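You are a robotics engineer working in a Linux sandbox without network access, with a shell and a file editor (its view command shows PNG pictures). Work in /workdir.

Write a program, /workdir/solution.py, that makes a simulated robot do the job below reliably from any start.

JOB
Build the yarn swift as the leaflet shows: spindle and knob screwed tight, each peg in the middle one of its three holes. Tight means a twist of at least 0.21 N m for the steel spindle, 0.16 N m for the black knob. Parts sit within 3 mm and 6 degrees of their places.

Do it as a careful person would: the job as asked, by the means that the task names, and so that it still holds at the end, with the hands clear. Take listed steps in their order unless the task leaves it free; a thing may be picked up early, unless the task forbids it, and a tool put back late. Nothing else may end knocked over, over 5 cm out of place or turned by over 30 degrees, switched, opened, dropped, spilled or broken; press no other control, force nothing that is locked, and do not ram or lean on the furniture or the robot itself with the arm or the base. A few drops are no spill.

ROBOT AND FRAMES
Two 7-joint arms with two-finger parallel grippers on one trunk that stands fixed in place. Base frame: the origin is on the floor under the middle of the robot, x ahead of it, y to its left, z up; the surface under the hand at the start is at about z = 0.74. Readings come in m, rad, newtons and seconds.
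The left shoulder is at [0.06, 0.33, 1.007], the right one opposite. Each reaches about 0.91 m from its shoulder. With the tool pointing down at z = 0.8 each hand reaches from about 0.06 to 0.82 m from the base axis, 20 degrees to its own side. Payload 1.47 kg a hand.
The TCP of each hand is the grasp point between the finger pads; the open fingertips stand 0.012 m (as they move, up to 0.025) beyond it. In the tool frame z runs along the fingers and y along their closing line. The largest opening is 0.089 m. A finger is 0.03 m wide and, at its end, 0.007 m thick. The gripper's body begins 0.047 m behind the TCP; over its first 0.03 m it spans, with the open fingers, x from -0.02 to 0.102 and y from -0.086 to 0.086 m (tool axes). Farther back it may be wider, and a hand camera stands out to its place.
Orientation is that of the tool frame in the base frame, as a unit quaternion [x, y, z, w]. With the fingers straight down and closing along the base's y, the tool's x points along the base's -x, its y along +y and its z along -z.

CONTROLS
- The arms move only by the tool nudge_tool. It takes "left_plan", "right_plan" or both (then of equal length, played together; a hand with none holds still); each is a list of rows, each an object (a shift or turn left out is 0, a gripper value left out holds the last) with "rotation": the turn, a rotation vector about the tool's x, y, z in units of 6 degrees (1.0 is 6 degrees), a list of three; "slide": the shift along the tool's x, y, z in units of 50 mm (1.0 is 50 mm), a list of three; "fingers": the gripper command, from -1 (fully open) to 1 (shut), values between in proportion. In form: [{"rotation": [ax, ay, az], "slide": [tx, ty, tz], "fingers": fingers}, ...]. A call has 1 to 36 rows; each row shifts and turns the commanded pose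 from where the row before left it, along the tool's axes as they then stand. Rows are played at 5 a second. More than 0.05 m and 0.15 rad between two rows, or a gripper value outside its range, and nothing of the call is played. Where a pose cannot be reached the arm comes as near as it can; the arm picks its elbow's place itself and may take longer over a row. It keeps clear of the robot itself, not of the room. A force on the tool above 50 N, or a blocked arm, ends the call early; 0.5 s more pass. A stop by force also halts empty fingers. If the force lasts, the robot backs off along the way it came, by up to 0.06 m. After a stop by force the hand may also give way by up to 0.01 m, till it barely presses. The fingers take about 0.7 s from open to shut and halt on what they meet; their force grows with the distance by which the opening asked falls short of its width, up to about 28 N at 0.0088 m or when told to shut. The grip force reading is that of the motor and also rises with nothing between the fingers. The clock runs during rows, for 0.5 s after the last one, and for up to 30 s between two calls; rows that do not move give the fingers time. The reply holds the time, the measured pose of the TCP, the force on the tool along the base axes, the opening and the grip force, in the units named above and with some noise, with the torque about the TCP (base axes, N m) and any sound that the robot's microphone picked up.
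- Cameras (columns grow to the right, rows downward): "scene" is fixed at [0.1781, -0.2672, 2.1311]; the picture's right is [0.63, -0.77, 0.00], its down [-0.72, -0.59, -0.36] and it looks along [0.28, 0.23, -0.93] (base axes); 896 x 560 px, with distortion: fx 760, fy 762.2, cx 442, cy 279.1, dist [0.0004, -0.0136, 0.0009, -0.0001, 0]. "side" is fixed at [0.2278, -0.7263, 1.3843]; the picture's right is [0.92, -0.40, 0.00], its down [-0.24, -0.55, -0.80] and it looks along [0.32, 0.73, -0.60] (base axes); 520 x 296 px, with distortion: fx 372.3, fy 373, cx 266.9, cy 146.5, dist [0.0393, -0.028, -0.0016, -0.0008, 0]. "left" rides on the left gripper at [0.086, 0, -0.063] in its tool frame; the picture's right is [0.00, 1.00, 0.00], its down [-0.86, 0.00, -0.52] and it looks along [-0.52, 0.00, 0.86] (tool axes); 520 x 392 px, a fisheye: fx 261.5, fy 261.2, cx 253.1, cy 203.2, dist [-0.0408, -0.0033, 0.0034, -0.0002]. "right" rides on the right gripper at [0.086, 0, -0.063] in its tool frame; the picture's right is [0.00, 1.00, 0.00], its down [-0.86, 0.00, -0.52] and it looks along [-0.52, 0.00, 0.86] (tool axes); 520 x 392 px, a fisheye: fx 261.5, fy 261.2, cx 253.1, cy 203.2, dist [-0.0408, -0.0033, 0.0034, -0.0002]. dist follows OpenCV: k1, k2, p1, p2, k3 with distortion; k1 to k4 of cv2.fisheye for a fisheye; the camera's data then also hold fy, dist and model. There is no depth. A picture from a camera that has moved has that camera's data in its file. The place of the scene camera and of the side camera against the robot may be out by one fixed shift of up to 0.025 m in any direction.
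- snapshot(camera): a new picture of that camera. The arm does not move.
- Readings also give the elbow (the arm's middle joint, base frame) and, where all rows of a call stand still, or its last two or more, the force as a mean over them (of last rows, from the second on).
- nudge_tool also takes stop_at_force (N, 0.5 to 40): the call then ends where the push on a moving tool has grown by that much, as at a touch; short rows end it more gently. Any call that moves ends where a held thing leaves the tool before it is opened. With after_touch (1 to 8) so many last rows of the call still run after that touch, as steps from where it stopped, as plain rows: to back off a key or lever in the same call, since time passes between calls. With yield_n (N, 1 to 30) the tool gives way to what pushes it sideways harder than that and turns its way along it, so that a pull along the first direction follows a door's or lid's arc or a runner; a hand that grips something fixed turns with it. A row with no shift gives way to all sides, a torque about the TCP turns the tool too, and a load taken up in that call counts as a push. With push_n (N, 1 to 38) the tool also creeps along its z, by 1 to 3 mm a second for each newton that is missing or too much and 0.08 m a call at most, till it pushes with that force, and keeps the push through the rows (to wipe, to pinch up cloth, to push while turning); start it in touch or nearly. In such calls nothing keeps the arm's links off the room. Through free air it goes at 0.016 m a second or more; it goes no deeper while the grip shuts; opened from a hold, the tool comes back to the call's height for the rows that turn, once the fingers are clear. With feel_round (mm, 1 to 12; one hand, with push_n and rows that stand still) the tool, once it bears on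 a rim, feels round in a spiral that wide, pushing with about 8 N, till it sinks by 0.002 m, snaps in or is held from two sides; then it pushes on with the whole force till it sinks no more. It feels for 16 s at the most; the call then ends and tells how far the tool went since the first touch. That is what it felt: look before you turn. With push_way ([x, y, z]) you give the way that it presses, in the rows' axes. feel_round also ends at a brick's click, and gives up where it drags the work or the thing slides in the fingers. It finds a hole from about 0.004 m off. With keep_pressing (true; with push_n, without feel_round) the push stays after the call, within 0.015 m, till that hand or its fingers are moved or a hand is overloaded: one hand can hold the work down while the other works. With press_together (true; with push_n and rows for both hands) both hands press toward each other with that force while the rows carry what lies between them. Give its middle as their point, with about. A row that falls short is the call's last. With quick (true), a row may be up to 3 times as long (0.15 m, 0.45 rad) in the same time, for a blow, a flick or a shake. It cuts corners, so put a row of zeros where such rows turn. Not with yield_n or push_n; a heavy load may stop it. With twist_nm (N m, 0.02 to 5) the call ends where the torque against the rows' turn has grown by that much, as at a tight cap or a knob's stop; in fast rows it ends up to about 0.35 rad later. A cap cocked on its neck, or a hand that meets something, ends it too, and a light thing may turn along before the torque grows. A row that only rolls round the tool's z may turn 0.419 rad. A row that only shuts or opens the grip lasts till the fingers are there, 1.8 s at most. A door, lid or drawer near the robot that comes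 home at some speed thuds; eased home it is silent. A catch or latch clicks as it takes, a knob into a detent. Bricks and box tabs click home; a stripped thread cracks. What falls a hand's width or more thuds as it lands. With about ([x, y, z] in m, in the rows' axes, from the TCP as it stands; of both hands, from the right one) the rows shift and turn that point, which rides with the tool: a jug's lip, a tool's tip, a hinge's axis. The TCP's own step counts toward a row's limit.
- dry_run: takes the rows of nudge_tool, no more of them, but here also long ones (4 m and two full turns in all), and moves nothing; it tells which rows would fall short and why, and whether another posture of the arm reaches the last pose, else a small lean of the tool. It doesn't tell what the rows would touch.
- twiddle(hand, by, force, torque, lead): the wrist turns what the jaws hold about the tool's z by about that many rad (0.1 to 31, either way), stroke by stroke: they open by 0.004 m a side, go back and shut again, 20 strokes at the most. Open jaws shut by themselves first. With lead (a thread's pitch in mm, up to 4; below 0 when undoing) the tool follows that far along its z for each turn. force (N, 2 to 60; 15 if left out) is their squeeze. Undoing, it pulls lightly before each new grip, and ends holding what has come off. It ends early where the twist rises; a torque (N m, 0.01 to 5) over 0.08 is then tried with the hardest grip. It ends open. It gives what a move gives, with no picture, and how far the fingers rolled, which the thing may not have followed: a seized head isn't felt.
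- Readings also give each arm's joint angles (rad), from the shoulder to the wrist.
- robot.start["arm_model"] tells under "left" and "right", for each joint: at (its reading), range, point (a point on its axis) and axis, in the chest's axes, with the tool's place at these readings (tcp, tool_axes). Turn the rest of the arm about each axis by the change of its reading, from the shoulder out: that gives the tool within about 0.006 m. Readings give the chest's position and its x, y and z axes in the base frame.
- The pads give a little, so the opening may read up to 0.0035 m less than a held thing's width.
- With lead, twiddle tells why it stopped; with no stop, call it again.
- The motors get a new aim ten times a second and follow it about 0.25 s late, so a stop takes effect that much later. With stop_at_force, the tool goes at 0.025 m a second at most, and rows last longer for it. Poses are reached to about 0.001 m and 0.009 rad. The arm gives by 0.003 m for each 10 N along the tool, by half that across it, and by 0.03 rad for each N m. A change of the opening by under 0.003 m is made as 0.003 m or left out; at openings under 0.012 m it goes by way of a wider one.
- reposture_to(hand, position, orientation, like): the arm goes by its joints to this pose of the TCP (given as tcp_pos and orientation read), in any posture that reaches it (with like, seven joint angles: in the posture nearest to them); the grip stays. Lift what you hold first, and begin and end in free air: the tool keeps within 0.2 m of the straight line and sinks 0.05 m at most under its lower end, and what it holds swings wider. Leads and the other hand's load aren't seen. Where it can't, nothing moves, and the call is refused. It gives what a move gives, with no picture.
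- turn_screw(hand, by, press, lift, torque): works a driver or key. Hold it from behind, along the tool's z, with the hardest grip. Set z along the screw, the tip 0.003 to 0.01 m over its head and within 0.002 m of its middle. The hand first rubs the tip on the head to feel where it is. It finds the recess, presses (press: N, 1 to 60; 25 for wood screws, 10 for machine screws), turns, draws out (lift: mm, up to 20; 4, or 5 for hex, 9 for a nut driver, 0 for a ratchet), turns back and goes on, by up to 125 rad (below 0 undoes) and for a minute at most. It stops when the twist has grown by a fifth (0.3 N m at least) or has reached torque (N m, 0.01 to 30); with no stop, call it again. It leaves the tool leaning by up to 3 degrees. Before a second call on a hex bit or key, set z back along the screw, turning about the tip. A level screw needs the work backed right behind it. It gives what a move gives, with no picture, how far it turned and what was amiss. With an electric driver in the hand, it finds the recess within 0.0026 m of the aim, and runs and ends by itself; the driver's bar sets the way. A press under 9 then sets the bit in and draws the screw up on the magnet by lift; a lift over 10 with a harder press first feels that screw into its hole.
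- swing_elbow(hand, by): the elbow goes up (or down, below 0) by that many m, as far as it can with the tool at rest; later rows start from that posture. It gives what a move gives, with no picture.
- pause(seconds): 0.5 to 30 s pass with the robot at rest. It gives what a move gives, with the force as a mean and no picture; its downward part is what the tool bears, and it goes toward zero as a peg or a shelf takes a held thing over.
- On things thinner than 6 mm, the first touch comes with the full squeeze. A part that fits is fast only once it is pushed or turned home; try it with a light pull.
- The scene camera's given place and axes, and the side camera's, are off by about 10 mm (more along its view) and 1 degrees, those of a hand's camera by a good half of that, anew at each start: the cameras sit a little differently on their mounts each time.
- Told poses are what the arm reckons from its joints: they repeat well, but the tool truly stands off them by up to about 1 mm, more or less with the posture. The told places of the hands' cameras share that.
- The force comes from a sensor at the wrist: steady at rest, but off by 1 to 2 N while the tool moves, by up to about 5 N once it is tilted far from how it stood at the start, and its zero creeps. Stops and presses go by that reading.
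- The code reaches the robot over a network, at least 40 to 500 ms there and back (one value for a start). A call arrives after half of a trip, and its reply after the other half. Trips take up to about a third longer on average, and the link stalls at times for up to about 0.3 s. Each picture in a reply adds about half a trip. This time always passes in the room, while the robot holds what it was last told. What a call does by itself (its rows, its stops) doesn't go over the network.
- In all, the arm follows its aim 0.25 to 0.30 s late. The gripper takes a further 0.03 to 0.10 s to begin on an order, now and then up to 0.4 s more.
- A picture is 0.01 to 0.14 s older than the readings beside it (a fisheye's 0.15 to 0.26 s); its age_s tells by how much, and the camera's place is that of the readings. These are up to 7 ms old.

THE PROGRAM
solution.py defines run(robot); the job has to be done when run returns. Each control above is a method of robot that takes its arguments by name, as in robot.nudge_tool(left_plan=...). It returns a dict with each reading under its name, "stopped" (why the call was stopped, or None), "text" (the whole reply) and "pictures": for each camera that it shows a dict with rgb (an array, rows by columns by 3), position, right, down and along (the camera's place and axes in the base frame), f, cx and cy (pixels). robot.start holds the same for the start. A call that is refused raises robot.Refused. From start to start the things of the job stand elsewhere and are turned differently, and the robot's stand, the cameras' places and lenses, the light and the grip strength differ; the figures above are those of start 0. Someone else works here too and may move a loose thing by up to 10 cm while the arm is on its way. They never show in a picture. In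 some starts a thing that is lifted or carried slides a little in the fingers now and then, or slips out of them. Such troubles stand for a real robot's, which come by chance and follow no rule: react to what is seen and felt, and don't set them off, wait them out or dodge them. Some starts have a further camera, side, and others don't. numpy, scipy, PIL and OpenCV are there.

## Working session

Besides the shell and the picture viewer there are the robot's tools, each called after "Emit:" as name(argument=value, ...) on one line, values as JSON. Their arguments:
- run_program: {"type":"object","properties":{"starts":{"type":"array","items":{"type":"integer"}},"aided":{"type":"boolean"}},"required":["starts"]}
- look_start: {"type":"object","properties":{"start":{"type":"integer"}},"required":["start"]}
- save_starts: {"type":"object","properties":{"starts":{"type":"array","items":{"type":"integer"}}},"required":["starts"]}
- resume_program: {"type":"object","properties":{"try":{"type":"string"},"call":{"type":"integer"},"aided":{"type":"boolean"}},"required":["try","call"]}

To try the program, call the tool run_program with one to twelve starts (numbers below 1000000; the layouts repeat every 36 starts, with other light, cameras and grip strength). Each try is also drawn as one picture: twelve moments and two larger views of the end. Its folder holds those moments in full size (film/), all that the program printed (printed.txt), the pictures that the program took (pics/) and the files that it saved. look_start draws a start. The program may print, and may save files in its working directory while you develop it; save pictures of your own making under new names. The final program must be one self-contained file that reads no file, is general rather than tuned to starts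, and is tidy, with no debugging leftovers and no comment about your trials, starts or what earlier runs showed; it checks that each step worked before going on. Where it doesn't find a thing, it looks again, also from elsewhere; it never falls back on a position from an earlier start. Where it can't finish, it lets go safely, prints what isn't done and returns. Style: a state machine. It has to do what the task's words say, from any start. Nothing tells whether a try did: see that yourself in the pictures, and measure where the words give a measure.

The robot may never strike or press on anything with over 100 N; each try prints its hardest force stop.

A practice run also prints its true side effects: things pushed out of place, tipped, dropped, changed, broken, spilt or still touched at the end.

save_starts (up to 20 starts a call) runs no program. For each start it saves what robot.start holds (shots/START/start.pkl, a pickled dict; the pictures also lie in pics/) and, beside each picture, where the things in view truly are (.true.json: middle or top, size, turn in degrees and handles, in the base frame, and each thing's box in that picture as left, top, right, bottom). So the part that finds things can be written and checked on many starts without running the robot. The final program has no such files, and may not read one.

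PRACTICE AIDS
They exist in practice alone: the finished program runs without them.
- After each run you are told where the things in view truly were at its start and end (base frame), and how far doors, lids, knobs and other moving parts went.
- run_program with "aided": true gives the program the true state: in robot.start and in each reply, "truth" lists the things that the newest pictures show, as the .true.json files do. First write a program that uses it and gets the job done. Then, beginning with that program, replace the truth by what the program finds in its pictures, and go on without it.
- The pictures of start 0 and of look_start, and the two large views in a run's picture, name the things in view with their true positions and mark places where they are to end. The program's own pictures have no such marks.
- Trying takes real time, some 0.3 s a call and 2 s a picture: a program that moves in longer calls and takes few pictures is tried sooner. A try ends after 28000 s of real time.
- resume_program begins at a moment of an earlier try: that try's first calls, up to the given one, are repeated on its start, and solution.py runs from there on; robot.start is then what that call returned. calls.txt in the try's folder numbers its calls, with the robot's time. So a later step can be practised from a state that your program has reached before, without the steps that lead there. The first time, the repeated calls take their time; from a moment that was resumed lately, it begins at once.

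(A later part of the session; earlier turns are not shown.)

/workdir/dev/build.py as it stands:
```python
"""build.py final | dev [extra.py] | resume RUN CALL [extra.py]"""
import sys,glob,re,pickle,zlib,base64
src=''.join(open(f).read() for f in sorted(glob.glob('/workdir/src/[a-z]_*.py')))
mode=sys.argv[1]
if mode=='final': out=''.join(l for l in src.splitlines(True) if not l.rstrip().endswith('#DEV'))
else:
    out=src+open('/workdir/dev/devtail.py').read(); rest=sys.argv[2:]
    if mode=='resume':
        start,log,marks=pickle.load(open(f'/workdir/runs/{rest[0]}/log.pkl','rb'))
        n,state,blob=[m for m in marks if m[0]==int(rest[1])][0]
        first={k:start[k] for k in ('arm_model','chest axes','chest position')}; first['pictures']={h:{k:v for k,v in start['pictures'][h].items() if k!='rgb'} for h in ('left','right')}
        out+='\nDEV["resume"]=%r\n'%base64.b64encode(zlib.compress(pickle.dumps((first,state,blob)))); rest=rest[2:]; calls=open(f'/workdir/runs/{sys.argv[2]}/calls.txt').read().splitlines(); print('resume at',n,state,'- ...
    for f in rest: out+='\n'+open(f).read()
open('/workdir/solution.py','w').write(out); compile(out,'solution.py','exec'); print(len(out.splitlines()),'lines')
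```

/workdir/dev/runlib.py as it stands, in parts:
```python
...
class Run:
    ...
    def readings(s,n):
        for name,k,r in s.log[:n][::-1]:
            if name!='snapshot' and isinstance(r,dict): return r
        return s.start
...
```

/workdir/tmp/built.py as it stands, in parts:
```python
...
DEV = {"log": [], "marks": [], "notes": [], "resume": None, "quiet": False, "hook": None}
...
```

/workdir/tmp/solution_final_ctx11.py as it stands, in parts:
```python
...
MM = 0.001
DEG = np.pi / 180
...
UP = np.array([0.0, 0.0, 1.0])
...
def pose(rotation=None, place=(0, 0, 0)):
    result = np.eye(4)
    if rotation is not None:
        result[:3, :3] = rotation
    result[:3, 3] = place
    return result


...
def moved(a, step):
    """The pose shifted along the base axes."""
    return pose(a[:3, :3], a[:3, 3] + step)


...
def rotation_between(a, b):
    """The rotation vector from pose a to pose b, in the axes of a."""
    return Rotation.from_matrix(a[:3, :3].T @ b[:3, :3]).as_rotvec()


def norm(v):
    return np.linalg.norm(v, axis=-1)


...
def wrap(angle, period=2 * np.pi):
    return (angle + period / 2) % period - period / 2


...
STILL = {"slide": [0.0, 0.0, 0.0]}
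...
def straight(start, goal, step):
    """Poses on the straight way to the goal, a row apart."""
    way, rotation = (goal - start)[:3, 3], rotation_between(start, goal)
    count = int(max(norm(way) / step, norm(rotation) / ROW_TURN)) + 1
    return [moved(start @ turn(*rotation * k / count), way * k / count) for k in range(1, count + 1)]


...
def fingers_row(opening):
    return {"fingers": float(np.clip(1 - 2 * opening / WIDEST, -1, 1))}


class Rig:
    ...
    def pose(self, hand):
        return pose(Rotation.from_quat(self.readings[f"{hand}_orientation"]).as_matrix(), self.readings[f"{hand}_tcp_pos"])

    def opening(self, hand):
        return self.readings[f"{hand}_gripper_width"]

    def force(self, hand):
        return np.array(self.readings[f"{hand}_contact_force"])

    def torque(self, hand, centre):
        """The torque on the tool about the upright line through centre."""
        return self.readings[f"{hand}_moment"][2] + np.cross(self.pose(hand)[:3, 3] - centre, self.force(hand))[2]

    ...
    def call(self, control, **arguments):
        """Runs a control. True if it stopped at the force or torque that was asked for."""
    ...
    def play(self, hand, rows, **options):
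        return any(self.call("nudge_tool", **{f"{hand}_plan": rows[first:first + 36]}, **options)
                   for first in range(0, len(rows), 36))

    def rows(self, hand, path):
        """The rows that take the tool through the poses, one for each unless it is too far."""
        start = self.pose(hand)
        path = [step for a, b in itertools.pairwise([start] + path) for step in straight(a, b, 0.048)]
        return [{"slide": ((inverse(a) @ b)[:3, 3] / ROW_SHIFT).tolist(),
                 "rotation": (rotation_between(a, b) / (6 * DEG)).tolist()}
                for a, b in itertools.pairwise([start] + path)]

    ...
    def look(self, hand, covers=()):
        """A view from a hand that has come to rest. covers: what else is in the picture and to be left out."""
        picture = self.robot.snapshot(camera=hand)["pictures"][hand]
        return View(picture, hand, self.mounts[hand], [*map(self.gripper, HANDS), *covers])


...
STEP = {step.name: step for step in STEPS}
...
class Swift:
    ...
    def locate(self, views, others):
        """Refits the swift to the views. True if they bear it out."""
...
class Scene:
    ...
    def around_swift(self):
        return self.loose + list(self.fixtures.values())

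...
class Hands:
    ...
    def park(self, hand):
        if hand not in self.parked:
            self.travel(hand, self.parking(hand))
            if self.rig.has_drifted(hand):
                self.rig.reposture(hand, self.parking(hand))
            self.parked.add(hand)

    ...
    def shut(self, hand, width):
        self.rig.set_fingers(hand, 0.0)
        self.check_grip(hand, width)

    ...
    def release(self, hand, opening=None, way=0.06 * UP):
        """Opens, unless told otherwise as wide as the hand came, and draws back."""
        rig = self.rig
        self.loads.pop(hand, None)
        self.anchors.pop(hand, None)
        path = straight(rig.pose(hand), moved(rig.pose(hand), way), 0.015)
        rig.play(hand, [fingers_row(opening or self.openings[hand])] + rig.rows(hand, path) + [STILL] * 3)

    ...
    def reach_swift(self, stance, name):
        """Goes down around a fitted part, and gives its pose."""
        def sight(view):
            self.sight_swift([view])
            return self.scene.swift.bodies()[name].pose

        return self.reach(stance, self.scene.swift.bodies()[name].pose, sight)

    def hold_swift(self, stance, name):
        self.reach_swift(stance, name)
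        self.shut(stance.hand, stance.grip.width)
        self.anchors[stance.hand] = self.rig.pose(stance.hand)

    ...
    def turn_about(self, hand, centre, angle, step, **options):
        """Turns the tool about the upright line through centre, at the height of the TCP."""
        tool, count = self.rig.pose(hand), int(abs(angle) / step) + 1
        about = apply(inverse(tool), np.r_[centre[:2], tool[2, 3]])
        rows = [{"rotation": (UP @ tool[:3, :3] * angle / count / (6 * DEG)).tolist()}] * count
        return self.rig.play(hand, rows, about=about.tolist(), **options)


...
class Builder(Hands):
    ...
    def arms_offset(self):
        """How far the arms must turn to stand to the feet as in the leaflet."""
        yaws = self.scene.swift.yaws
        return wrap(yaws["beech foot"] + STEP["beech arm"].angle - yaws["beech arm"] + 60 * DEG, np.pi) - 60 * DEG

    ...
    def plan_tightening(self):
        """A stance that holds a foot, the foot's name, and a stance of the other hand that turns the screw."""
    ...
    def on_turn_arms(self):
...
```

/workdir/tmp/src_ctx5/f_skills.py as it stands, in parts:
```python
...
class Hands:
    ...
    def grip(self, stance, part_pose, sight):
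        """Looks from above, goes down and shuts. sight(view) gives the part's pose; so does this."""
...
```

```bash
cd /workdir; python3 - <<'EOF'
import pickle
s,log,m=pickle.load(open('runs/039_start29/log.pkl','rb'))
n=0
for name,k,r in log:
    if 'twist_nm' in k:
        n+=1
        if n in (1,11): print(r['text']); print({a:b for a,b in k.items() if 'plan' not in a}); print([x for x in r if x not in ('text','truth')])
        print(k['twist_nm'], r['stopped'], r['time_s'], r['right_moment'], r['left_moment'], r['left_contact_force'], r['right_gripper_width'])
EOF
```

```text
time_s: 658.8
left_tcp_pos: [0.4405, 0.1036, 0.7695]
left_orientation: [0.768, -0.484, 0.356, 0.223]
left_contact_force: [2.3, -0.1, -0.6]
left_moment: [0.04, 0.03, -0.13]
left_gripper_width: 0.0381
left_grip_force: 27.3
left_joint angles: [0.386, 0.248, -0.024, 2.548, 2.089, 0.654, -2.745]
left_elbow: [0.1739, 0.2851, 1.2779]
right_tcp_pos: [0.4855, 0.0119, 0.8741]
right_orientation: [0.759, 0.652, -0.001, 0.0]
right_contact_force: [0.5, -0.3, -0.2]
right_moment: [0.02, 0.01, 0.03]
right_gripper_width: 0.03
right_grip_force: 28.0
right_joint angles: [0.344, 0.372, 0.372, 1.862, -0.166, 0.939, -0.628]
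right_elbow: [0.197, -0.2609, 1.2621]
right joints allow a turn about the tool's z of: [3.84, -2.967]
chest position: [0.0001, -0.0001, 1.0069]
chest axes: [[1.0, 0.0, 0.0], [0.0, 1.0, 0.0], [0.0, 0.0, 1.0]]
stopped in row 4 (right hand): the torque grew by the amount asked; the commanded pose is now the measured one
{'about': [-0.0002260757336663144, -0.00039460035150507, 5.835906643492095e-07], 'twist_nm': 0.1}
['stopped', 'time_s', 'left_tcp_pos', 'left_orientation', 'left_contact_force', 'left_moment', 'left_gripper_width', 'left_grip_force', 'left_joint angles', 'left_elbow', 'right_tcp_pos', 'right_orientation', 'right_contact_force', 'right_moment', 'right_gripper_width', 'right_grip_force', 'right_joint angles', 'right_elbow', "right joints allow a turn about the tool's z of", 'chest position', 'chest axes', 'stopped in row 4 (right hand)', 'pictures']
0.1 stopped in row 4 (right hand): the torque grew by the amount asked; the commanded pose is now the measured one 658.8 [0.02, 0.01, 0.03] [0.04, 0.03, -0.13] [2.3, -0.1, -0.6] 0.03
0.15 stopped in row 7 (right hand): the torque grew by the amount asked; the commanded pose is now the measured one 670.8 [0.02, 0.03, -0.04] [-0.01, 0.07, -0.02] [1.5, -0.3, -0.8] 0.03
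0.2 stopped in row 11 (right hand): the torque grew by the amount asked; the commanded pose is now the measured one 683.7 [0.02, 0.06, -0.05] [-0.05, 0.04, 0.01] [1.7, -0.4, -0.8] 0.0297
0.2 stopped in row 3 (right hand): the torque grew by the amount asked; the commanded pose is now the measured one 694.1 [0.01, 0.01, -0.03] [-0.03, 0.06, -0.1] [1.1, -0.2, -0.6] 0.0289
0.25 stopped in row 7 (right hand): the torque grew by the amount asked; the commanded pose is now the measured one 705.5 [-0.04, 0.07, -0.02] [-0.07, 0.07, 0.0] [1.2, -0.2, -0.5] 0.0284
0.25 stopped in row 6 (right hand): the torque grew by the amount asked; the commanded pose is now the measured one 715.8 [0.01, 0.01, -0.04] [-0.07, 0.01, -0.09] [1.6, -0.5, -1.0] 0.0289
0.3 stopped in row 15 (right hand): the torque grew by the amount asked; the commanded pose is now the measured one 729.6 [-0.01, 0.09, -0.1] [-0.02, 0.05, -0.06] [1.4, -0.5, -0.5] 0.0289
0.3 stopped in row 20 (right hand): the torque grew by the amount asked; the commanded pose is now the measured one 745.4 [-0.02, 0.06, -0.07] [-0.07, 0.03, 0.01] [1.3, -0.2, -0.9] 0.0284
0.35 stopped in row 28 (right hand): the torque grew by the amount asked; the commanded pose is now the measured one 761.7 [0.02, 0.03, -0.01] [-0.03, -0.02, -0.09] [1.9, -0.1, -0.7] 0.0284
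0.35 stopped in row 6 (right hand): the torque grew by the amount asked; the commanded pose is now the measured one 773.4 [-0.01, 0.09, 0.03] [-0.05, 0.02, -0.09] [2.4, 0.3, -0.5] 0.0292
time_s: 783.9
left_tcp_pos: [0.4416, 0.1044, 0.7694]
left_orientation: [0.763, -0.491, 0.354, 0.227]
left_contact_force: [1.9, -0.1, -0.7]
left_moment: [-0.06, -0.05, -0.06]
left_gripper_width: 0.0381
left_grip_force: 27.5
left_joint angles: [0.38, 0.253, -0.028, 2.541, 2.053, 0.663, -2.731]
left_elbow: [0.1761, 0.285, 1.278]
right_tcp_pos: [0.4846, 0.0115, 0.8745]
right_orientation: [0.758, 0.653, 0.002, -0.001]
right_contact_force: [0.1, 0.4, 0.0]
right_moment: [-0.04, 0.07, 0.04]
right_gripper_width: 0.0289
right_grip_force: 27.7
right_joint angles: [0.337, 0.367, 0.379, 1.869, -0.164, 0.932, -0.632]
right_elbow: [0.1959, -0.2621, 1.2629]
right joints allow a turn about the tool's z of: [3.84, -2.967]
chest position: [0.0001, -0.0001, 1.0069]
chest axes: [[1.0, 0.0, 0.0], [0.0, 1.0, 0.0], [0.0, 0.0, 1.0]]
stopped in row 4 (right hand): the torque grew by the amount asked; the commanded pose is now the measured one
{'about': [0.0001424545374522912, 0.0002718922450251071, 1.152098417001035e-06], 'twist_nm': 0.4}
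['stopped', 'time_s', 'left_tcp_pos', 'left_orientation', 'left_contact_force', 'left_moment', 'left_gripper_width', 'left_grip_force', 'left_joint angles', 'left_elbow', 'right_tcp_pos', 'right_orientation', 'right_contact_force', 'right_moment', 'right_gripper_width', 'right_grip_force', 'right_joint angles', 'right_elbow', "right joints allow a turn about the tool's z of", 'chest position', 'chest axes', 'stopped in row 4 (right hand)', 'pictures']
0.4 stopped in row 4 (right hand): the torque grew by the amount asked; the commanded pose is now the measured one 783.9 [-0.04, 0.07, 0.04] [-0.06, -0.05, -0.06] [1.9, -0.1, -0.7] 0.0289
0.4 stopped in row 7 (right hand): the torque grew by the amount asked; the commanded pose is now the measured one 794.7 [-0.04, 0.09, -0.02] [-0.05, 0.04, -0.08] [1.9, 0.2, -0.6] 0.0284
```

```bash
cd /workdir; cat > tmp/e3.py <<'EOF'
def main(b, state):
    rig=b.rig; swift=b.scene.swift; step=b.step=STEP["knob"]
    def tr(tag, hand):
        T={t["name"]:t for t in rig.robot.snapshot(camera=hand)["truth"] if "yaw" in t}
        Z=T["steel spindle"]["centre"][2],T["black knob"]["centre"][2]; T={k:t["yaw"] for k,t in T.items()}
        f=T["walnut foot"]; w=lambda a:int((a+90)%360-90)
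        print(tag,"sp",w(f-T["steel spindle"]-85),"kn",w(T["steel spindle"]-T["black knob"]-32),"arm",w(T["beech arm"]-f),"foot",f,Z)
    holder, foot, worker = b.plan_tightening()
    b.park(worker.hand); b.hold_swift(holder, foot); print(foot)
    hand=worker.hand
    b.reach_swift(worker, step.name); tr("before",hand)
    centre, start = swift.centre, rig.pose(hand)
    for n in range(10):
        zero=rig.torque(hand,centre); z2=rig.torque(holder.hand,centre)
        b.shut(hand, worker.grip.width)
        s=b.turn_about(hand, centre, -0.8, 0.04)
        t=rig.torque(hand,centre)-zero; h=rig.torque(holder.hand,centre)-z2; F=rig.force(hand); w=rig.opening(hand)*1000
        print([l for l in rig.readings["text"].split("\n") if "heard" in l],end="")
        rig.call("pause",seconds=1); t2=rig.torque(hand,centre); h2=rig.torque(holder.hand,centre)
        rig.play(hand, [fingers_row(worker.opening)]); rig.call("pause",seconds=1)
        tr("%.2f %.2f | %.2f %.2f %s w %.1f"%(t,h,t2-rig.torque(hand,centre),h2-rig.torque(holder.hand,centre),F,w),hand)
        rig.play(hand, rig.rows(hand, straight(rig.pose(hand), start, 5 * MM)) + [STILL])
DEV["main"]=main
EOF
python3 dev/build.py resume 033_start29 254 tmp/e3.py
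```

```text
resume at 254 NEXT_STEP -> call 254
2721 lines
```

Emit:
resume_program(try="033_start29", call=254, aided=true)

```text
start 29: the program ran to its end; ended at 780 s after 80 calls; force stops 0; side effects: sw foot1 is still touched; picture: runs/040_start29/film.png
truly, at the start (base frame, m): beech foot middle [0.398, 0.236, 0.753], turned 112.0 degrees; walnut foot middle [0.603, 0.07, 0.753], turned 104.0 degrees; beech arm middle [0.488, 0.334, 0.749], turned -88.0 degrees; walnut arm middle [0.415, -0.076, 0.749], turned 127.0 degrees; wooden spacer middle [0.602, -0.093, 0.753], turned 156.0 degrees; brass bearing ring middle [0.748, -0.191, 0.744], turned -124.0 degrees; brass bearing ring middle [0.603, -0.224, 0.744], turned 59.0 degrees; wooden peg middle [0.563, 0.407, 0.798], turned 100.0 degrees; wooden peg middle [0.572, 0.358, 0.798], turned 100.0 degrees; wooden peg middle [0.613, 0.416, 0.798], turned 100.0 degrees; wooden peg middle [0.622, 0.367, 0.798], turned 100.0 degrees; steel spindle middle [0.79, 0.366, 0.751], turned 81.0 degrees; black knob middle [0.487, -0.254, 0.75], turned -129.0 degrees; peg block middle [0.617, 0.391, 0.753], turned -80.0 degrees
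truly, at the end (base frame, m): beech foot middle [0.484, 0.011, 0.753], turned 24.0 degrees; walnut foot middle [0.484, 0.011, 0.753], turned 115.0 degrees; beech arm middle [0.484, 0.011, 0.825], turned 50.0 degrees; walnut arm middle [0.484, 0.011, 0.824], turned 142.0 degrees; wooden spacer middle [0.485, 0.011, 0.795], turned 89.0 degrees; brass bearing ring middle [0.484, 0.011, 0.837], turned -151.0 degrees; wooden peg middle [0.563, 0.407, 0.798], turned 100.0 degrees; wooden peg middle [0.572, 0.358, 0.798], turned 100.0 degrees; wooden peg middle [0.613, 0.416, 0.798], turned 100.0 degrees; wooden peg middle [0.622, 0.367, 0.798], turned 100.0 degrees; steel spindle middle [0.484, 0.011, 0.799], turned -70.0 degrees; black knob middle [0.484, 0.011, 0.853], turned -115.0 degrees; leaflet middle [0.818, 0.066, 0.873], turned -93.0 degrees; peg block middle [0.617, 0.391, 0.753], turned -80.0 degrees
walnut foot
before sp -1 kn 0 arm -42 foot 115.0 (0.799, 0.853)
[]0.21 -0.18 | 0.08 -0.18 [ 3.  -1.1  0.2] w 28.9 sp 27 kn 5 arm -65 foot 115.0 (0.799, 0.853)
[]0.33 -0.48 | 0.12 -0.15 [ 2.2 -1.9 -0.2] w 28.4 sp 53 kn 13 arm -65 foot 115.0 (0.799, 0.853)
[]0.31 -0.29 | 0.13 -0.26 [ 1.8 -0.2  0.2] w 29.7 sp 79 kn 12 arm -65 foot 115.0 (0.799, 0.853)
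[]0.37 -0.38 | 0.19 -0.22 [ 2.2 -1.3 -0.2] w 29.2 sp 84 kn 12 arm -65 foot 115.0 (0.799, 0.853)
[]0.41 -0.56 | 0.19 -0.23 [ 2.9 -1.5 -0.2] w 28.9 sp 88 kn 13 arm -65 foot 115.0 (0.799, 0.853)
[]0.25 -0.13 | 0.16 -0.05 [ 0.7  0.  -0.2] w 28.9 sp 91 kn 13 arm -65 foot 115.0 (0.799, 0.853)
[]0.01 0.02 | 0.01 -0.03 [ 2.8 -0.8  0. ] w 28.9 sp 93 kn 13 arm -65 foot 115.0 (0.799, 0.853)
[]0.07 -0.12 | 0.05 -0.03 [ 1.1 -1.6  0.1] w 29.2 sp 96 kn 12 arm -65 foot 115.0 (0.799, 0.853)
[]0.12 -0.05 | 0.13 0.06 [ 2.8 -1.  -0.1] w 29.7 sp 98 kn 12 arm -65 foot 115.0 (0.799, 0.853)
[]0.17 -0.13 | 0.15 -0.12 [ 2.8 -0.9  0. ] w 29.7 sp 100 kn 13 arm -65 foot 115.0 (0.799, 0.853)
calls 80 real 442
```

```bash
cd /workdir; cat > tmp/e3.py <<'EOF'
def main(b, state):
    rig=b.rig; swift=b.scene.swift; step=b.step
    def tr(tag, hand):
        T={t["name"]:t for t in rig.robot.snapshot(camera=hand)["truth"] if "yaw" in t}
        T={k:t["yaw"] for k,t in T.items()}
        f=T["walnut foot"]; w=lambda a:int((a+180)%360-180)
        print(tag,"sp",w(f-T["steel spindle"]-85),"foot",f,w(f-T["beech foot"]))
    holder, foot, worker = b.plan_tightening()
    b.park(worker.hand); b.hold_swift(holder, foot); print(foot)
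    hand=worker.hand
    b.reach_swift(worker, step.name); tr("before",hand)
    centre, start0 = swift.centre, rig.pose(hand)
    for up,ang in ((2.5,-0.6),(2.5,-0.6),(2.5,0.3),(2.5,0.3),(2.5,0.3),(2.5,-0.3),(2.5,-0.3),(2.5,-0.3),(2.5,-0.3),(5,-0.6)):
        start=moved(start0,up*MM*UP)
        rig.play(hand, rig.rows(hand, straight(rig.pose(hand), start, 5 * MM)) + [STILL]*3)
        zero=rig.torque(hand,centre); z2=rig.torque(holder.hand,centre)
        b.shut(hand, worker.grip.width)
        s=b.turn_about(hand, centre, ang, 0.04)
        t=rig.torque(hand,centre)-zero; h=rig.torque(holder.hand,centre)-z2; F=rig.force(hand); w=rig.opening(hand)*1000
        rig.play(hand, [fingers_row(worker.opening)])
        tr("%.1f %.1f: %.2f %.2f | %s w %.1f"%(up,ang,t,h,F,w),hand)
DEV["main"]=main
EOF
python3 dev/build.py resume 033_start29 107 tmp/e3.py
```

```text
resume at 107 NEXT_STEP -> call 107
2720 lines
```

Emit:
resume_program(try="033_start29", call=107, aided=true)

```text
start 29: the program ran to its end; ended at 367 s after 61 calls; force stops 0; side effects: sw foot0 is still touched; picture: runs/041_start29/film.png
truly, at the start (base frame, m): beech foot middle [0.398, 0.236, 0.753], turned 112.0 degrees; walnut foot middle [0.603, 0.07, 0.753], turned 104.0 degrees; beech arm middle [0.488, 0.334, 0.749], turned -88.0 degrees; walnut arm middle [0.415, -0.076, 0.749], turned 127.0 degrees; wooden spacer middle [0.602, -0.093, 0.753], turned 156.0 degrees; brass bearing ring middle [0.748, -0.191, 0.744], turned -124.0 degrees; brass bearing ring middle [0.603, -0.224, 0.744], turned 59.0 degrees; wooden peg middle [0.563, 0.407, 0.798], turned 100.0 degrees; wooden peg middle [0.572, 0.358, 0.798], turned 100.0 degrees; wooden peg middle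 [0.613, 0.416, 0.798], turned 100.0 degrees; wooden peg middle [0.622, 0.367, 0.798], turned 100.0 degrees; steel spindle middle [0.79, 0.366, 0.751], turned 81.0 degrees; black knob middle [0.487, -0.254, 0.75], turned -129.0 degrees; peg block middle [0.617, 0.391, 0.753], turned -80.0 degrees
truly, at the end (base frame, m): beech foot middle [0.481, 0.01, 0.753], turned 44.0 degrees; walnut foot middle [0.481, 0.01, 0.753], turned 134.0 degrees; beech arm middle [0.488, 0.334, 0.749], turned -88.0 degrees; walnut arm middle [0.414, 0.557, 0.749], turned 180.0 degrees; wooden spacer middle [0.602, -0.093, 0.753], turned 156.0 degrees; brass bearing ring middle [0.748, -0.191, 0.744], turned -124.0 degrees; brass bearing ring middle [0.603, -0.224, 0.744], turned 59.0 degrees; wooden peg middle [0.563, 0.407, 0.798], turned 100.0 degrees; wooden peg middle [0.572, 0.358, 0.798], turned 100.0 degrees; wooden peg middle [0.613, 0.416, 0.798], turned 100.0 degrees; wooden peg middle [0.622, 0.367, 0.798], turned 100.0 degrees; steel spindle middle [0.481, 0.01, 0.799], turned 53.0 degrees; black knob middle [0.487, -0.254, 0.75], turned -129.0 degrees; leaflet middle [0.818, 0.066, 0.873], turned -93.0 degrees; peg block middle [0.617, 0.391, 0.753], turned -80.0 degrees
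beech foot
before sp -8 foot 136.0 91
2.5 -0.6: 0.26 -0.32 | [-2.6 -0.6  0. ] w 28.4 sp -4 foot 135.0 90
2.5 -0.6: 0.29 -0.32 | [-2.1 -1.4 -0.7] w 28.4 sp -3 foot 135.0 91
2.5 0.3: 0.01 -0.02 | [ 0.9  0.1 -0.4] w 28.4 sp -13 foot 135.0 91
2.5 0.3: -0.00 0.03 | [-0.1  1.   0.2] w 28.4 sp -30 foot 135.0 90
2.5 0.3: -0.04 0.04 | [-0.6  0.1  3.3] w 28.4 sp -47 foot 135.0 90
2.5 -0.3: 0.04 -0.06 | [ 0.5  0.3 -0.6] w 28.4 sp -29 foot 135.0 91
2.5 -0.3: -0.04 -0.04 | [-0.6  0.9 -0.9] w 28.4 sp -12 foot 135.0 90
2.5 -0.3: 0.27 -0.33 | [-3.2 -0.6  0.7] w 28.4 sp -4 foot 135.0 90
2.5 -0.3: 0.26 -0.30 | [-2.2 -0.5  0.2] w 28.4 sp -4 foot 134.0 90
5.0 -0.6: 0.28 -0.31 | [-2.1 -1.3  0.2] w 28.1 sp -4 foot 134.0 90
calls 61 real 124
```

```bash
cd /workdir; cat > tmp/tq3.py <<'EOF'
import pickle,glob,numpy as np,re
for d in sorted(glob.glob('/workdir/runs/03[13]_*')):
    try: s,log,m=pickle.load(open(d+'/log.pkl','rb'))
    except Exception as e: print(d,e); continue
    out=[];T=None;first={}
    for i,(name,k,r) in enumerate(log):
        if isinstance(r,str): continue
        if name=='snapshot' and 'truth' in r:
            t={x['name']:x for x in r['truth'] if 'yaw' in x}
            if all(n in t for n in ('walnut foot','beech foot','steel spindle')): T=t
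        if k.get('twist_nm')==0.36:
            w='left' if 'left_plan' in k else 'right'; h='right' if w=='left' else 'left'
            stage='K' if r[w+'_tcp_pos'][2]>0.85 else 'S'
            c=np.array(T['walnut foot']['centre']); p=np.array(r[h+'_tcp_pos'])-c
            a=np.degrees(np.arctan2(p[1],p[0]))
            foot='W' if abs((a-T['walnut foot']['yaw']+90)%180-90)<45 else 'B'
            sp=(T['walnut foot']['yaw']-T['steel spindle']['yaw'])
            if stage not in first:
                first[stage]=1
                if stage=='S': s0=sp
                out.append('| %s %s Fh %s wb %d'%(stage,foot,np.round(r[h+'_contact_force'],0),(T['walnut foot']['yaw']-T['beech foot']['yaw'])%180))
            out.append('%d'%((sp-s0+90)%360-90))
    if T and out: print(d[-11:],' '.join(out),'end %d'%((T['walnut foot']['yaw']-T['steel spindle']['yaw']-s0+90)%360-90))
    del s,log,m
EOF
python3 tmp/tq3.py
```

```text
031_start18 | S W Fh [-1.  0.  1.] wb 91 0 5 | K B Fh [ 0. -1.  0.] wb 91 10 16 end 17
031_start19 | S B Fh [-0.  1. -0.] wb 90 0 5 | K W Fh [-1.  0.  0.] wb 90 6 31 48 end 49
031_start20 | S W Fh [ 1. -2.  0.] wb 92 0 5 7 7 | K W Fh [ 3. -1. -0.] wb 92 10 38 end 48
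031_start23 | S W Fh [ 2.  1. -0.] wb 91 0 7 7 8 15 16 18 17 18 18 20 | K W Fh [-1.  1. -0.] wb 91 19 40 48 end 51
031_start24 | S B Fh [-0.  0.  0.] wb 91 0 6 | K B Fh [0. 0. 0.] wb 89 -2 15 end 16
031_start26 | S B Fh [ 0. -4.  0.] wb 92 0 14 | K B Fh [0. 1. 1.] wb 91 14 14 end 14
031_start27 | S W Fh [ 1. -1.  0.] wb 90 0 6 | K W Fh [0. 1. 1.] wb 90 -4 35 48 end 52
031_start28 | S B Fh [3. 1. 0.] wb 91 0 7 8 8 10 end 10
031_start30 | S W Fh [2. 2. 0.] wb 92 0 4 5 5 6 6 7 9 | K W Fh [1. 0. 1.] wb 91 -2 38 47 end 50
031_start32 | S B Fh [ 1. -2. -0.] wb 91 0 3 | K W Fh [-2. -0.  3.] wb 91 10 40 end 46
033_start28 | S B Fh [ 2.  2. -1.] wb 91 0 12 12 | K B Fh [ 0.  3. -2.] wb 92 6 20 end 21
033_start29 | S B Fh [ 0. -1. -0.] wb 91 0 6 7 8 8 | K W Fh [ 2. -0. -1.] wb 91 4 41 51 end 52
033_start35 | S W Fh [ 0. -0.  0.] wb 91 0 6 | K W Fh [1. 1. 0.] wb 91 7 42 48 end 51
033_start36 | S B Fh [-0.  0.  0.] wb 91 0 4 | K B Fh [-0.  1.  1.] wb 91 10 15 end 17
033_start39 | S W Fh [1. 3. 0.] wb 91 0 6 | K W Fh [ 2. -0. -0.] wb 91 7 37 50 end 52
033_start43 | S B Fh [ 0. -1.  0.] wb 91 0 4 6 | K B Fh [-1. -0.  0.] wb 91 10 14 end 15
033_start47 | S W Fh [ 0.  1. -0.] wb 92 0 5 | K W Fh [0. 1. 0.] wb 91 0 37 48 end 50
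033_start48 | S W Fh [-1. -0. -0.] wb 91 0 7 8 9 | K B Fh [-1.  0.  0.] wb 91 3 16 end 16
033_start58 | S W Fh [-1.  1.  0.] wb 91 0 6 | K W Fh [-0.  1.  0.] wb 91 10 33 48 end 52
033_start61 | S W Fh [-1.  0.  1.] wb 91 0 6 | K W Fh [2. 1. 1.] wb 91 12 46 49 end 52
033_start69 | S B Fh [0. 0. 0.] wb 91 0 5 | K B Fh [1. 0. 0.] wb 91 3 15 end 17
```

```bash
cd /workdir; cat > tmp/e3.py <<'EOF'
def main(b, state):
    global FEET
    rig=b.rig; swift=b.scene.swift; step=b.step=STEP["knob"]
    def tr(tag, hand):
        T={t["name"]:t for t in rig.robot.snapshot(camera=hand)["truth"] if "yaw" in t}
        T={k:t["yaw"] for k,t in T.items()}
        f=T["walnut foot"]; w=lambda a:int((a+180)%360-180)
        print(tag,"sp",w(f-T["steel spindle"]-85),"kn",w(T["steel spindle"]-T["black knob"]-32),"arm",w(T["beech arm"]-f),"wb",w(f-T["beech foot"]))
    both=FEET
    for name,moves in (("beech foot",((-.3,.2),(-.3,.3))),("walnut foot",((-.3,.2),(-.3,.2),(-.3,.2),(-.3,.3))),("beech foot",((-.3,.2),(-.3,.3),(-.3,None),(-.3,None),(.3,None)))):
        b.turning = wrap(b.arms_offset(), np.pi / 2)
        if abs(b.turning)>8*DEG: b.on_turn_arms()
        FEET=(name,)
        holder, foot, worker = b.plan_tightening(); FEET=both
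        b.park(worker.hand); b.hold_swift(holder, foot); print(foot,holder.hand)
        hand=worker.hand
        b.reach_swift(worker, step.name); tr("before",hand)
        centre, start = swift.centre, rig.pose(hand)
        for ang,th in moves:
            zero=rig.torque(hand,centre); z2=rig.torque(holder.hand,centre)
            b.shut(hand, worker.grip.width)
            s=b.turn_about(hand, centre, ang, 0.02, **({"twist_nm":th} if th else {}))
            a=np.degrees(norm(rotation_between(start, rig.pose(hand))))
            t=rig.torque(hand,centre)-zero; h=rig.torque(holder.hand,centre)-z2; F=rig.force(hand)
            rig.play(hand, [fingers_row(worker.opening)])
            tr("%s %d %4.1f | %.2f %.2f | %s"%(th,s,a,t,h,F),hand)
            rig.play(hand, rig.rows(hand, straight(rig.pose(hand), start, 5 * MM)) + [STILL]*3)
        b.release(hand); swift.locate([rig.look(hand)], b.scene.around_swift()); b.park(hand); b.release(holder.hand)
DEV["main"]=main
EOF
python3 dev/build.py resume 033_start29 254 tmp/e3.py
```

```text
resume at 254 NEXT_STEP -> call 254
2727 lines
```

Emit:
resume_program(try="033_start29", call=254, aided=true)

```text
start 29: the program ran to its end; ended at 852 s after 106 calls; force stops 0; side effects: none; picture: runs/042_start29/film.png
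truly, at the start (base frame, m): beech foot middle [0.398, 0.236, 0.753], turned 112.0 degrees; walnut foot middle [0.603, 0.07, 0.753], turned 104.0 degrees; beech arm middle [0.488, 0.334, 0.749], turned -88.0 degrees; walnut arm middle [0.415, -0.076, 0.749], turned 127.0 degrees; wooden spacer middle [0.602, -0.093, 0.753], turned 156.0 degrees; brass bearing ring middle [0.748, -0.191, 0.744], turned -124.0 degrees; brass bearing ring middle [0.603, -0.224, 0.744], turned 59.0 degrees; wooden peg middle [0.563, 0.407, 0.798], turned 100.0 degrees; wooden peg middle [0.572, 0.358, 0.798], turned 100.0 degrees; wooden peg middle [0.613, 0.416, 0.798], turned 100.0 degrees; wooden peg middle [0.622, 0.367, 0.798], turned 100.0 degrees; steel spindle middle [0.79, 0.366, 0.751], turned 81.0 degrees; black knob middle [0.487, -0.254, 0.75], turned -129.0 degrees; peg block middle [0.617, 0.391, 0.753], turned -80.0 degrees
truly, at the end (base frame, m): beech foot middle [0.488, -0.004, 0.753], turned 31.0 degrees; walnut foot middle [0.488, -0.004, 0.753], turned 122.0 degrees; beech arm middle [0.488, -0.003, 0.825], turned 69.0 degrees; walnut arm middle [0.488, -0.003, 0.825], turned 160.0 degrees; wooden spacer middle [0.488, -0.003, 0.795], turned 163.0 degrees; brass bearing ring middle [0.488, -0.003, 0.838], turned -132.0 degrees; wooden peg middle [0.563, 0.407, 0.798], turned 100.0 degrees; wooden peg middle [0.572, 0.358, 0.798], turned 100.0 degrees; wooden peg middle [0.613, 0.416, 0.798], turned 100.0 degrees; wooden peg middle [0.622, 0.367, 0.798], turned 100.0 degrees; steel spindle middle [0.488, -0.004, 0.799], turned 9.0 degrees; black knob middle [0.488, -0.004, 0.853], turned -31.0 degrees; peg block middle [0.617, 0.391, 0.753], turned -80.0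 degrees; leaflet middle [0.818, 0.066, 0.873], turned -93.0 degrees; starched round mat middle [0.625, 0.72, 0.788], turned -79.0 degrees
beech foot right
before sp -1 kn 1 arm -42 wb 91
0.2 1 12.4 | -0.09 -0.06 | [-0.1 -0.2 -0.1] sp 2 kn 1 arm -45 wb 91
0.3 0 16.9 | 0.23 -0.09 | [ 0.  -0.8 -0.3] sp 4 kn 3 arm -46 wb 91
walnut foot left
before sp 4 kn 3 arm -47 wb 91
0.2 1 15.4 | -0.08 0.01 | [ 0.   0.3 -0.1] sp 19 kn 4 arm -62 wb 91
0.2 1  5.7 | -0.03 -0.00 | [ 0.6 -0.1 -0.5] sp 20 kn 4 arm -63 wb 91
0.2 1  7.1 | -0.06 -0.02 | [ 0.5 -0.2 -0.1] sp 22 kn 3 arm -65 wb 91
0.3 0 16.3 | 0.18 -0.26 | [ 0.8 -0.1 -0.2] sp 28 kn 6 arm -66 wb 91
beech foot right
before sp 28 kn 6 arm -53 wb 91
0.2 1  1.5 | -0.19 0.17 | [ 0.2 -0.1 -0.2] sp 28 kn 5 arm -53 wb 91
0.3 1 16.2 | -0.07 -0.03 | [-0.3 -0.3  0.5] sp 28 kn 8 arm -53 wb 91
None 0 16.6 | 0.28 -0.36 | [ 0.1 -1.2  0.1] sp 28 kn 8 arm -53 wb 91
None 0 16.5 | 0.27 -0.46 | [-0.2 -1.2  0.1] sp 28 kn 8 arm -53 wb 91
None 0 16.6 | -0.06 0.26 | [ 0.2 -0.7 -0.3] sp 27 kn 9 arm -52 wb 91
calls 106 real 387
```

```bash
cd /workdir; cat src/e_scene.py
```

```text
# ---------------------------------------------------------------------------------------------
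# The job and the table
# ---------------------------------------------------------------------------------------------

@dataclass(frozen=True)
class Step:
    """One part of the leaflet.

    home: the height of its underside when it is fitted; entry: that height where it first meets what
    takes it; drive: how much of the way is screwed or pressed; on: the part that takes it; along: the
    bar from which its angle is taken; torque: the twist at which it is tight.
    """
    name: str
    kind: str
    home: float
    entry: float
    on: str = None
    along: str = "beech foot"
    angle: float = 0.0
    radius: float = 0.0
    drive: float = 0.0
    torque: float = 0.0


STEPS = [
    Step("beech foot", "beech foot", 0.0, 0.0),
    Step("walnut foot", "walnut foot", 0.0, 26 * MM, "beech foot", angle=90 * DEG),
    Step("spindle", "spindle", 5 * MM, 26 * MM, "walnut foot", drive=7 * MM, torque=0.21),
    Step("spacer", "spacer", 42 * MM, 113 * MM, "spindle"),
    Step("lower ring", "ring", 68 * MM, 113 * MM, "spindle"),
    Step("beech arm", "beech arm", 76 * MM, 113 * MM, "spindle", angle=45 * DEG),
    Step("walnut arm", "walnut arm", 76 * MM, 104 * MM, "spindle", "beech arm", 90 * DEG),
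    Step("upper ring", "ring", 94 * MM, 113 * MM, "spindle"),
    Step("knob", "knob", 103 * MM, 113 * MM, "spindle", drive=8 * MM, torque=0.16),
    *(Step(f"peg {k + 1}", "peg", 79 * MM, 94 * MM, BARS[k % 2], BARS[k % 2], k // 2 * np.pi, PEG_RADIUS, 15 * MM)
      for k in range(4)),
]
STEP = {step.name: step for step in STEPS}
FEET_ROOM, ARMS_ROOM = 0.125, 0.19
SEARCH_ORDER = (*BARS, "block", "peg", "leaflet", "spacer", "ring", "knob", "spindle")


class Swift:
    """The swift as far as it is built: its centre, each bar's yaw, and how far each part is from home."""

    def __init__(self, centre, yaw):
        self.centre, self.yaws, self.fitted, self.tight = centre, {"beech foot": yaw}, {}, set()
        self.lost = False

    def pending(self):
        return [step for step in STEPS if step not in self.fitted]

    def seat(self, step):
        yaw = self.yaws.get(step.kind, self.yaws.get(step.along, 0.0) + step.angle)
        return shift(*self.centre) @ turn(z=yaw) @ shift(step.radius, 0, step.home)

    def add(self, step, gap=0.0):
        if step.kind in BARS:
            self.yaws[step.kind] = bearing(self.seat(step)[:3, 0])
        self.fitted[step] = gap

    def bodies(self):
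        return {step.name: part(step.kind, moved(self.seat(step), gap * UP)) for step, gap in self.fitted.items()}

    def spin(self, kinds, angle):
        for kind in set(kinds) & set(self.yaws):
            self.yaws[kind] += angle

    def likeliest_spin(self, kinds, views):
        """The turn of these bars at which the views show most of their wood."""
        angles, bodies = np.arange(-90, 90, 2) * DEG, self.bodies()
        covers = [bodies[kind] for kind in ARMS if kind in bodies and kind not in kinds]
        merit = -np.abs(angles)
        for body, view in itertools.product([bodies[kind] for kind in kinds], views):
            skin = body.skin()
            top = skin[skin[:, 2] > skin[:, 2].max() - MM][::2]
            points = np.array([apply(turned_about(np.eye(4), self.centre, angle), top) for angle in angles])
            pixels = view.pixels(points)
            wood = sample(view.materials[body.shape.material] * view.open, pixels) * view.shows(pixels)
            for cover in covers:
                wood *= np.isinf(cover.cast(view.eye, unit(points - view.eye).reshape(-1, 3))).reshape(wood.shape)
            merit += wood.sum(1)
        return angles[merit.argmax()]

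    def fit_cross(self, kinds, views, others):
        """The best fit of the arms or of the feet, which may have spun and shifted since they were seen."""
        def attempt(angle, reaches):
            first, *riders = [bodies[kind].at(turned_about(bodies[kind].pose, self.centre, angle)) for kind in kinds]
            return fit(first, views, others, LYING, reaches=(*reaches, 8, 5, 3, 3), riders=riders)

        bodies = self.bodies()
        others = others + [bodies[name] for name in bodies if name not in kinds]
        match = attempt(0.0, ())
        if match.share > 0.7:
            return match
        spin = self.likeliest_spin(kinds, views)
        return max(match, attempt(spin, ()), attempt(spin, (22, 14)), key=lambda m: m.share)

    def locate(self, views, others):
        """Refits the swift to the views. True if they bear it out."""
        before, matches = (self.centre, dict(self.yaws)), []
        for kinds in filter(None, ([kind for kind in cross if STEP[kind] in self.fitted] for cross in (ARMS, FEET))):
            matches.append(match := self.fit_cross(kinds, views, others))
            note("cross", kinds[0], match.share, match.count, match.shown)  #DEV
            if match.share > 0.3 and match.count >= 12:
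                self.spin(kinds, wrap(bearing(match.body.pose[:3, 0]) - self.yaws[kinds[0]]))
            if good := list(filter(None, matches)):
                self.centre = np.r_[np.average([m.body.place[:2] for m in good], 0, [m.count for m in good]), TABLE]
        if not any(matches) or any(match.refuted for match in matches):
            self.centre, self.yaws = before
            return False
        for kind in (kind for kind in BARS if STEP[kind] in self.fitted):
            bodies = self.bodies()
            if match := fit(bodies[kind], views, others + list(bodies.values()), (1, 1, 0, 0, 0, 1.5), reaches=(5, 3, 3)):
                self.yaws[kind] = bearing(match.body.pose[:3, 0])
        return True

    def search(self, views, others):
        """Looks for the swift around its last place; True if it is found."""
        close, before = nearest(views, self.centre, 4), self.centre
        if self.locate(close, others):
            return True
        top = STEP["beech arm" if STEP["beech arm"] in self.fitted else "beech foot"]
        for guess in candidates(top.kind, np.eye(4), views, others, around(before, 0.32), TABLE + top.home, 4):
            self.centre = guess[:3, 3] - top.home * UP
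            if self.locate(nearest(views, self.centre, 4), others):
                return True
        self.centre = before
        return False

    def recover(self, views, others):
        """Finds the lost swift again, if need be without the bar that was fitted last."""
        self.lost = not self.search(views, others)
        last = list(self.fitted)[-1]
        if self.lost and last.kind in BARS:
            gap = self.fitted.pop(last)
            if self.fitted and not self.search(views, others):
                self.fitted[last] = gap
            else:
                self.lost = False


class Scene:
    """All that is known to be on the table."""

    def __init__(self):
        self.loose, self.socketed, self.fixtures = [], {}, {}
        self.clutter = np.zeros((0, 3))
        self.area = self.swift = None

    def around_swift(self):
        return self.loose + list(self.fixtures.values())

    def bodies(self, but=()):
        """Everything but the given loose parts and the fitted parts of the given names."""
        built = self.swift.bodies() if self.swift else {}
        return [body for body in self.around_swift() if body not in but] + [built[name] for name in built if name not in but]

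    def move(self, body, new_pose):
        """Gives a thing a new pose; the pegs go with their block."""
        body.pose = new_pose
        for peg, socket in self.socketed.items():
            peg.pose = self.fixtures["block"].pose @ shift(*socket)

    def remove(self, body):
        """Forgets a loose part, or the block with the pegs in it."""
        if body.kind == "block":
            del self.fixtures["block"]
            for peg in list(self.socketed):
                self.remove(peg)
        else:
            self.loose.remove(body)
            self.socketed.pop(body, None)

    def avoid(self, body):
        """Keeps the place of this body free from now on."""
        self.clutter = np.vstack([self.clutter, body.skin()])

    def missing(self, carried):
        """The kinds of thing whose place is not known, one entry for each."""
        wanted = Counter(["block", "leaflet"] + [step.kind for step in (self.swift.pending() if self.swift else STEPS)])
        wanted -= Counter(body.kind for body in self.around_swift() + carried)
        return ["swift"] * bool(self.swift and self.swift.lost) + sorted(wanted.elements(), key=SEARCH_ORDER.index)

    def take_stock(self, views, carried, place):
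        """Brings the scene up to date with the views. Gives the kinds that are still missing.

        place: where a part may have fallen, or None.
        """
        if self.swift and self.swift.lost:
            self.swift.recover(views, self.around_swift())
        for body in [body for body in self.around_swift() if body.kind != "leaflet"]:
            if body in self.around_swift():
                self.verify(body, nearest(views, body.middle, 4, 0.45))
        for kind in self.missing(carried):
            if kind != "swift":
                self.find(kind, views, place)
        return self.missing(carried)

    def verify(self, body, views):
        """Refits a thing, or forgets it if it is gone."""
        match = fit(body, views, self.bodies(), STANDING if body in self.socketed else LYING, reaches=(5, 4, 3, 3))
        if match.refuted:
            note("gone", body.kind, match.share, match.shown)  #DEV
            self.remove(body)
        elif match and body not in self.socketed:
            self.move(body, match.body.pose)

    def find(self, kind, views, place):
        """Searches for one missing thing and adds it to the scene."""
        known, block = self.bodies(), self.fixtures.get("block")
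        if kind in ("block", "leaflet"):
            if found := (search_block if kind == "block" else search_leaflet)(views, known):
                self.fixtures[kind] = found
            return
        if kind == "peg" and block:
            sockets = [socket for socket in PEG_SOCKETS if socket not in self.socketed.values()]
            pegs = [part(kind, block.pose @ shift(*socket)) for socket in sockets]
            shares = [fit(peg, nearest(views, peg.middle, 5), known, STANDING, reaches=(4, 3)).share for peg in pegs]
            if max(shares, default=0) > 0.35:
                self.loose.append(pegs[np.argmax(shares)])
                self.socketed[self.loose[-1]] = sockets[np.argmax(shares)]
                return
        found = (kind == "spindle" and block and search_spindle_at(block, views, known)
                 or search(kind, ATTITUDES[kind][:1], views, known))
        if place is not None and not (found and found.share > 0.85):
            rivals = [found, self.search_seats(kind, views, known), search(kind, ATTITUDES[kind][1:], views, known)]
            found, fallen = best_of(rivals, []), search_fallen(kind, views, known, place)
            note("rivals", [r and (np.round(r.body.middle * 1000), round(np.degrees(lean(r.body.pose))), round(r.share, 2), r.count) for r in rivals + [fallen]])  #DEV
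            if fallen and not (found and found.share > 0.88 * fallen.share):
                found = fallen
        note("find", kind, found and found.body.middle * 1000, found and np.degrees(lean(found.body.pose)), found and found.share)  #DEV
        if found:
            self.loose.append(found.body)

    def search_seats(self, kind, views, known):
        """The best match for a part that has come to rest at, or over, its seat in the swift, or None."""
        steps = [step for step in self.swift.pending()[:4] if step.kind == kind] if self.swift else []
        notch = SHAPES[kind].middle[2] if kind in BARS else 0.0
        guesses = [part(kind, moved(self.swift.seat(step), height * UP))
                   for step in steps for height in {0.0, notch, step.drive, step.entry - step.home}]
        return best_of([fit(guess, nearest(views, guess.middle, 4), known, (1, 1, 2, 2, 2, 3)) for guess in guesses], self.loose)

    def distance(self, body, place):
        """How near the part comes to the upright line through a place."""
        return norm((body.skin() - place)[:, :2]).min()

    def parts_for(self, step):
        """The loose parts that suit a step: those out of their sockets first, then the nearest."""
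        return sorted((body for body in self.loose if body.kind == step.kind),
                      key=lambda body: (body in self.socketed, self.distance(body, self.swift.centre)))

    def neighbours(self, body):
        """The parts that lie close beside one, the closest first."""
        gaps = {other: -overlap(body, other) for other in self.loose if other is not body and other not in self.socketed}
        return sorted((other for other in gaps if gaps[other] < 0.025), key=gaps.get)

    def adopt(self, step):
        """Takes a loose part for fitted if it lies at the step's seat, or has only to be driven home. True if there is one."""
        for body in self.parts_for(step):
            seat = part(step.kind, self.swift.seat(step))
            gap = np.clip((body.middle - seat.middle)[2], 0, step.drive)
            if seat.distance(body.skin() - gap * UP).max() < 3 * MM:
                self.remove(body)
                self.swift.add(step, gap)
                return True
        return False

    def in_the_way(self, swift, step):
        """The loose parts that must be moved before this step."""
        if STEPS.index(step) > STEPS.index(STEP["beech arm"]):
            return []
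        room = ARMS_ROOM if step.kind == "beech arm" else FEET_ROOM
        seat = part("beech foot", swift.seat(STEPS[0]))
        return [body for body in self.loose if body.kind not in (step.kind, "peg") and
                (overlap(seat, body) > -0.03 if body.kind == "walnut foot" else self.distance(body, swift.centre) < room)]

    def lay_out(self, views):
        """Notes how far the table can be used and what else stands on it, and chooses the site.

        Toward the wall and on the right, where the floor can look like it, it is used as far as the parts lie.
        """
        self.clutter = search_clutter(views, self.bodies())
        parts = np.vstack([body.skin() for body in self.loose])
        table = np.vstack([search_table(views), parts])
        self.area = np.array([[table[:, 0].min() + 0.04, parts[:, 1].min() + 0.015], [parts[:, 0].max(), table[:, 1].max() - 0.04]])
        self.swift = self.choose_site()
        note("site", self.swift.centre, np.degrees(self.swift.yaws["beech foot"]))  #DEV

    def choose_site(self):
        """The swift at a place that both hands reach well and that takes the least clearing."""
        foot = next(body for body in self.loose if body.kind == "beech foot")
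        grid = np.mgrid[0.42:0.621:0.01, -0.16:0.161:0.01, TABLE:TABLE + 0.5].reshape(3, -1).T
        places = np.vstack([grid, foot.place])

        def distances(points):
            return cKDTree(points[:, :2]).query(places[:, :2])[0]

        costs = norm((places[:, :2] - [0.52, -0.02]) / [0.10, 0.13]) ** 2 + np.r_[np.ones(len(grid)), 0]
        costs[-1] += 100 * ((places[-1] < grid.min(0)) | (places[-1] > grid.max(0)))[:2].any()
        costs += 30 * np.maximum(self.area[0] + [0.14, 0.1] - places[:, :2], 0).sum(1)
        for body in self.fixtures.values():
            costs += 100 * np.maximum((0.15 if body.kind == "block" else 0.24) - distances(body.skin()), 0)
        rings = []
        for body in self.loose:
            away = distances(body.skin())
            if body.kind == "peg":
                costs += 100 * np.maximum(0.20 - away, 0) + 10 * np.maximum(0.23 - away, 0)
            elif body.kind == "ring":
                rings.append(away)
            elif not body.kind.endswith("foot"):
                room = ARMS_ROOM if body.kind in ("walnut arm", "knob") else FEET_ROOM
                costs += (away < room + 0.004) * (1.5 if body.kind in BARS else 1.0)
            elif body is not foot:
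                costs[:-1] += 1.2 * (away[:-1] < 0.07)
        costs += (np.sort(rings, 0) < np.array([[FEET_ROOM], [ARMS_ROOM]]) + 0.004).sum(0)
        if costs.argmin() == len(grid):
            return Swift(foot.place.copy(), bearing(foot.pose[:3, 0]))
        sites = [Swift(places[costs.argmin()], yaw * DEG) for yaw in (70, 160, 55, 145, 85, 175, 40, 130, 100, 10, 25, 115)]
        return min(sites, key=lambda swift: len(self.in_the_way(swift, STEPS[0])))
```

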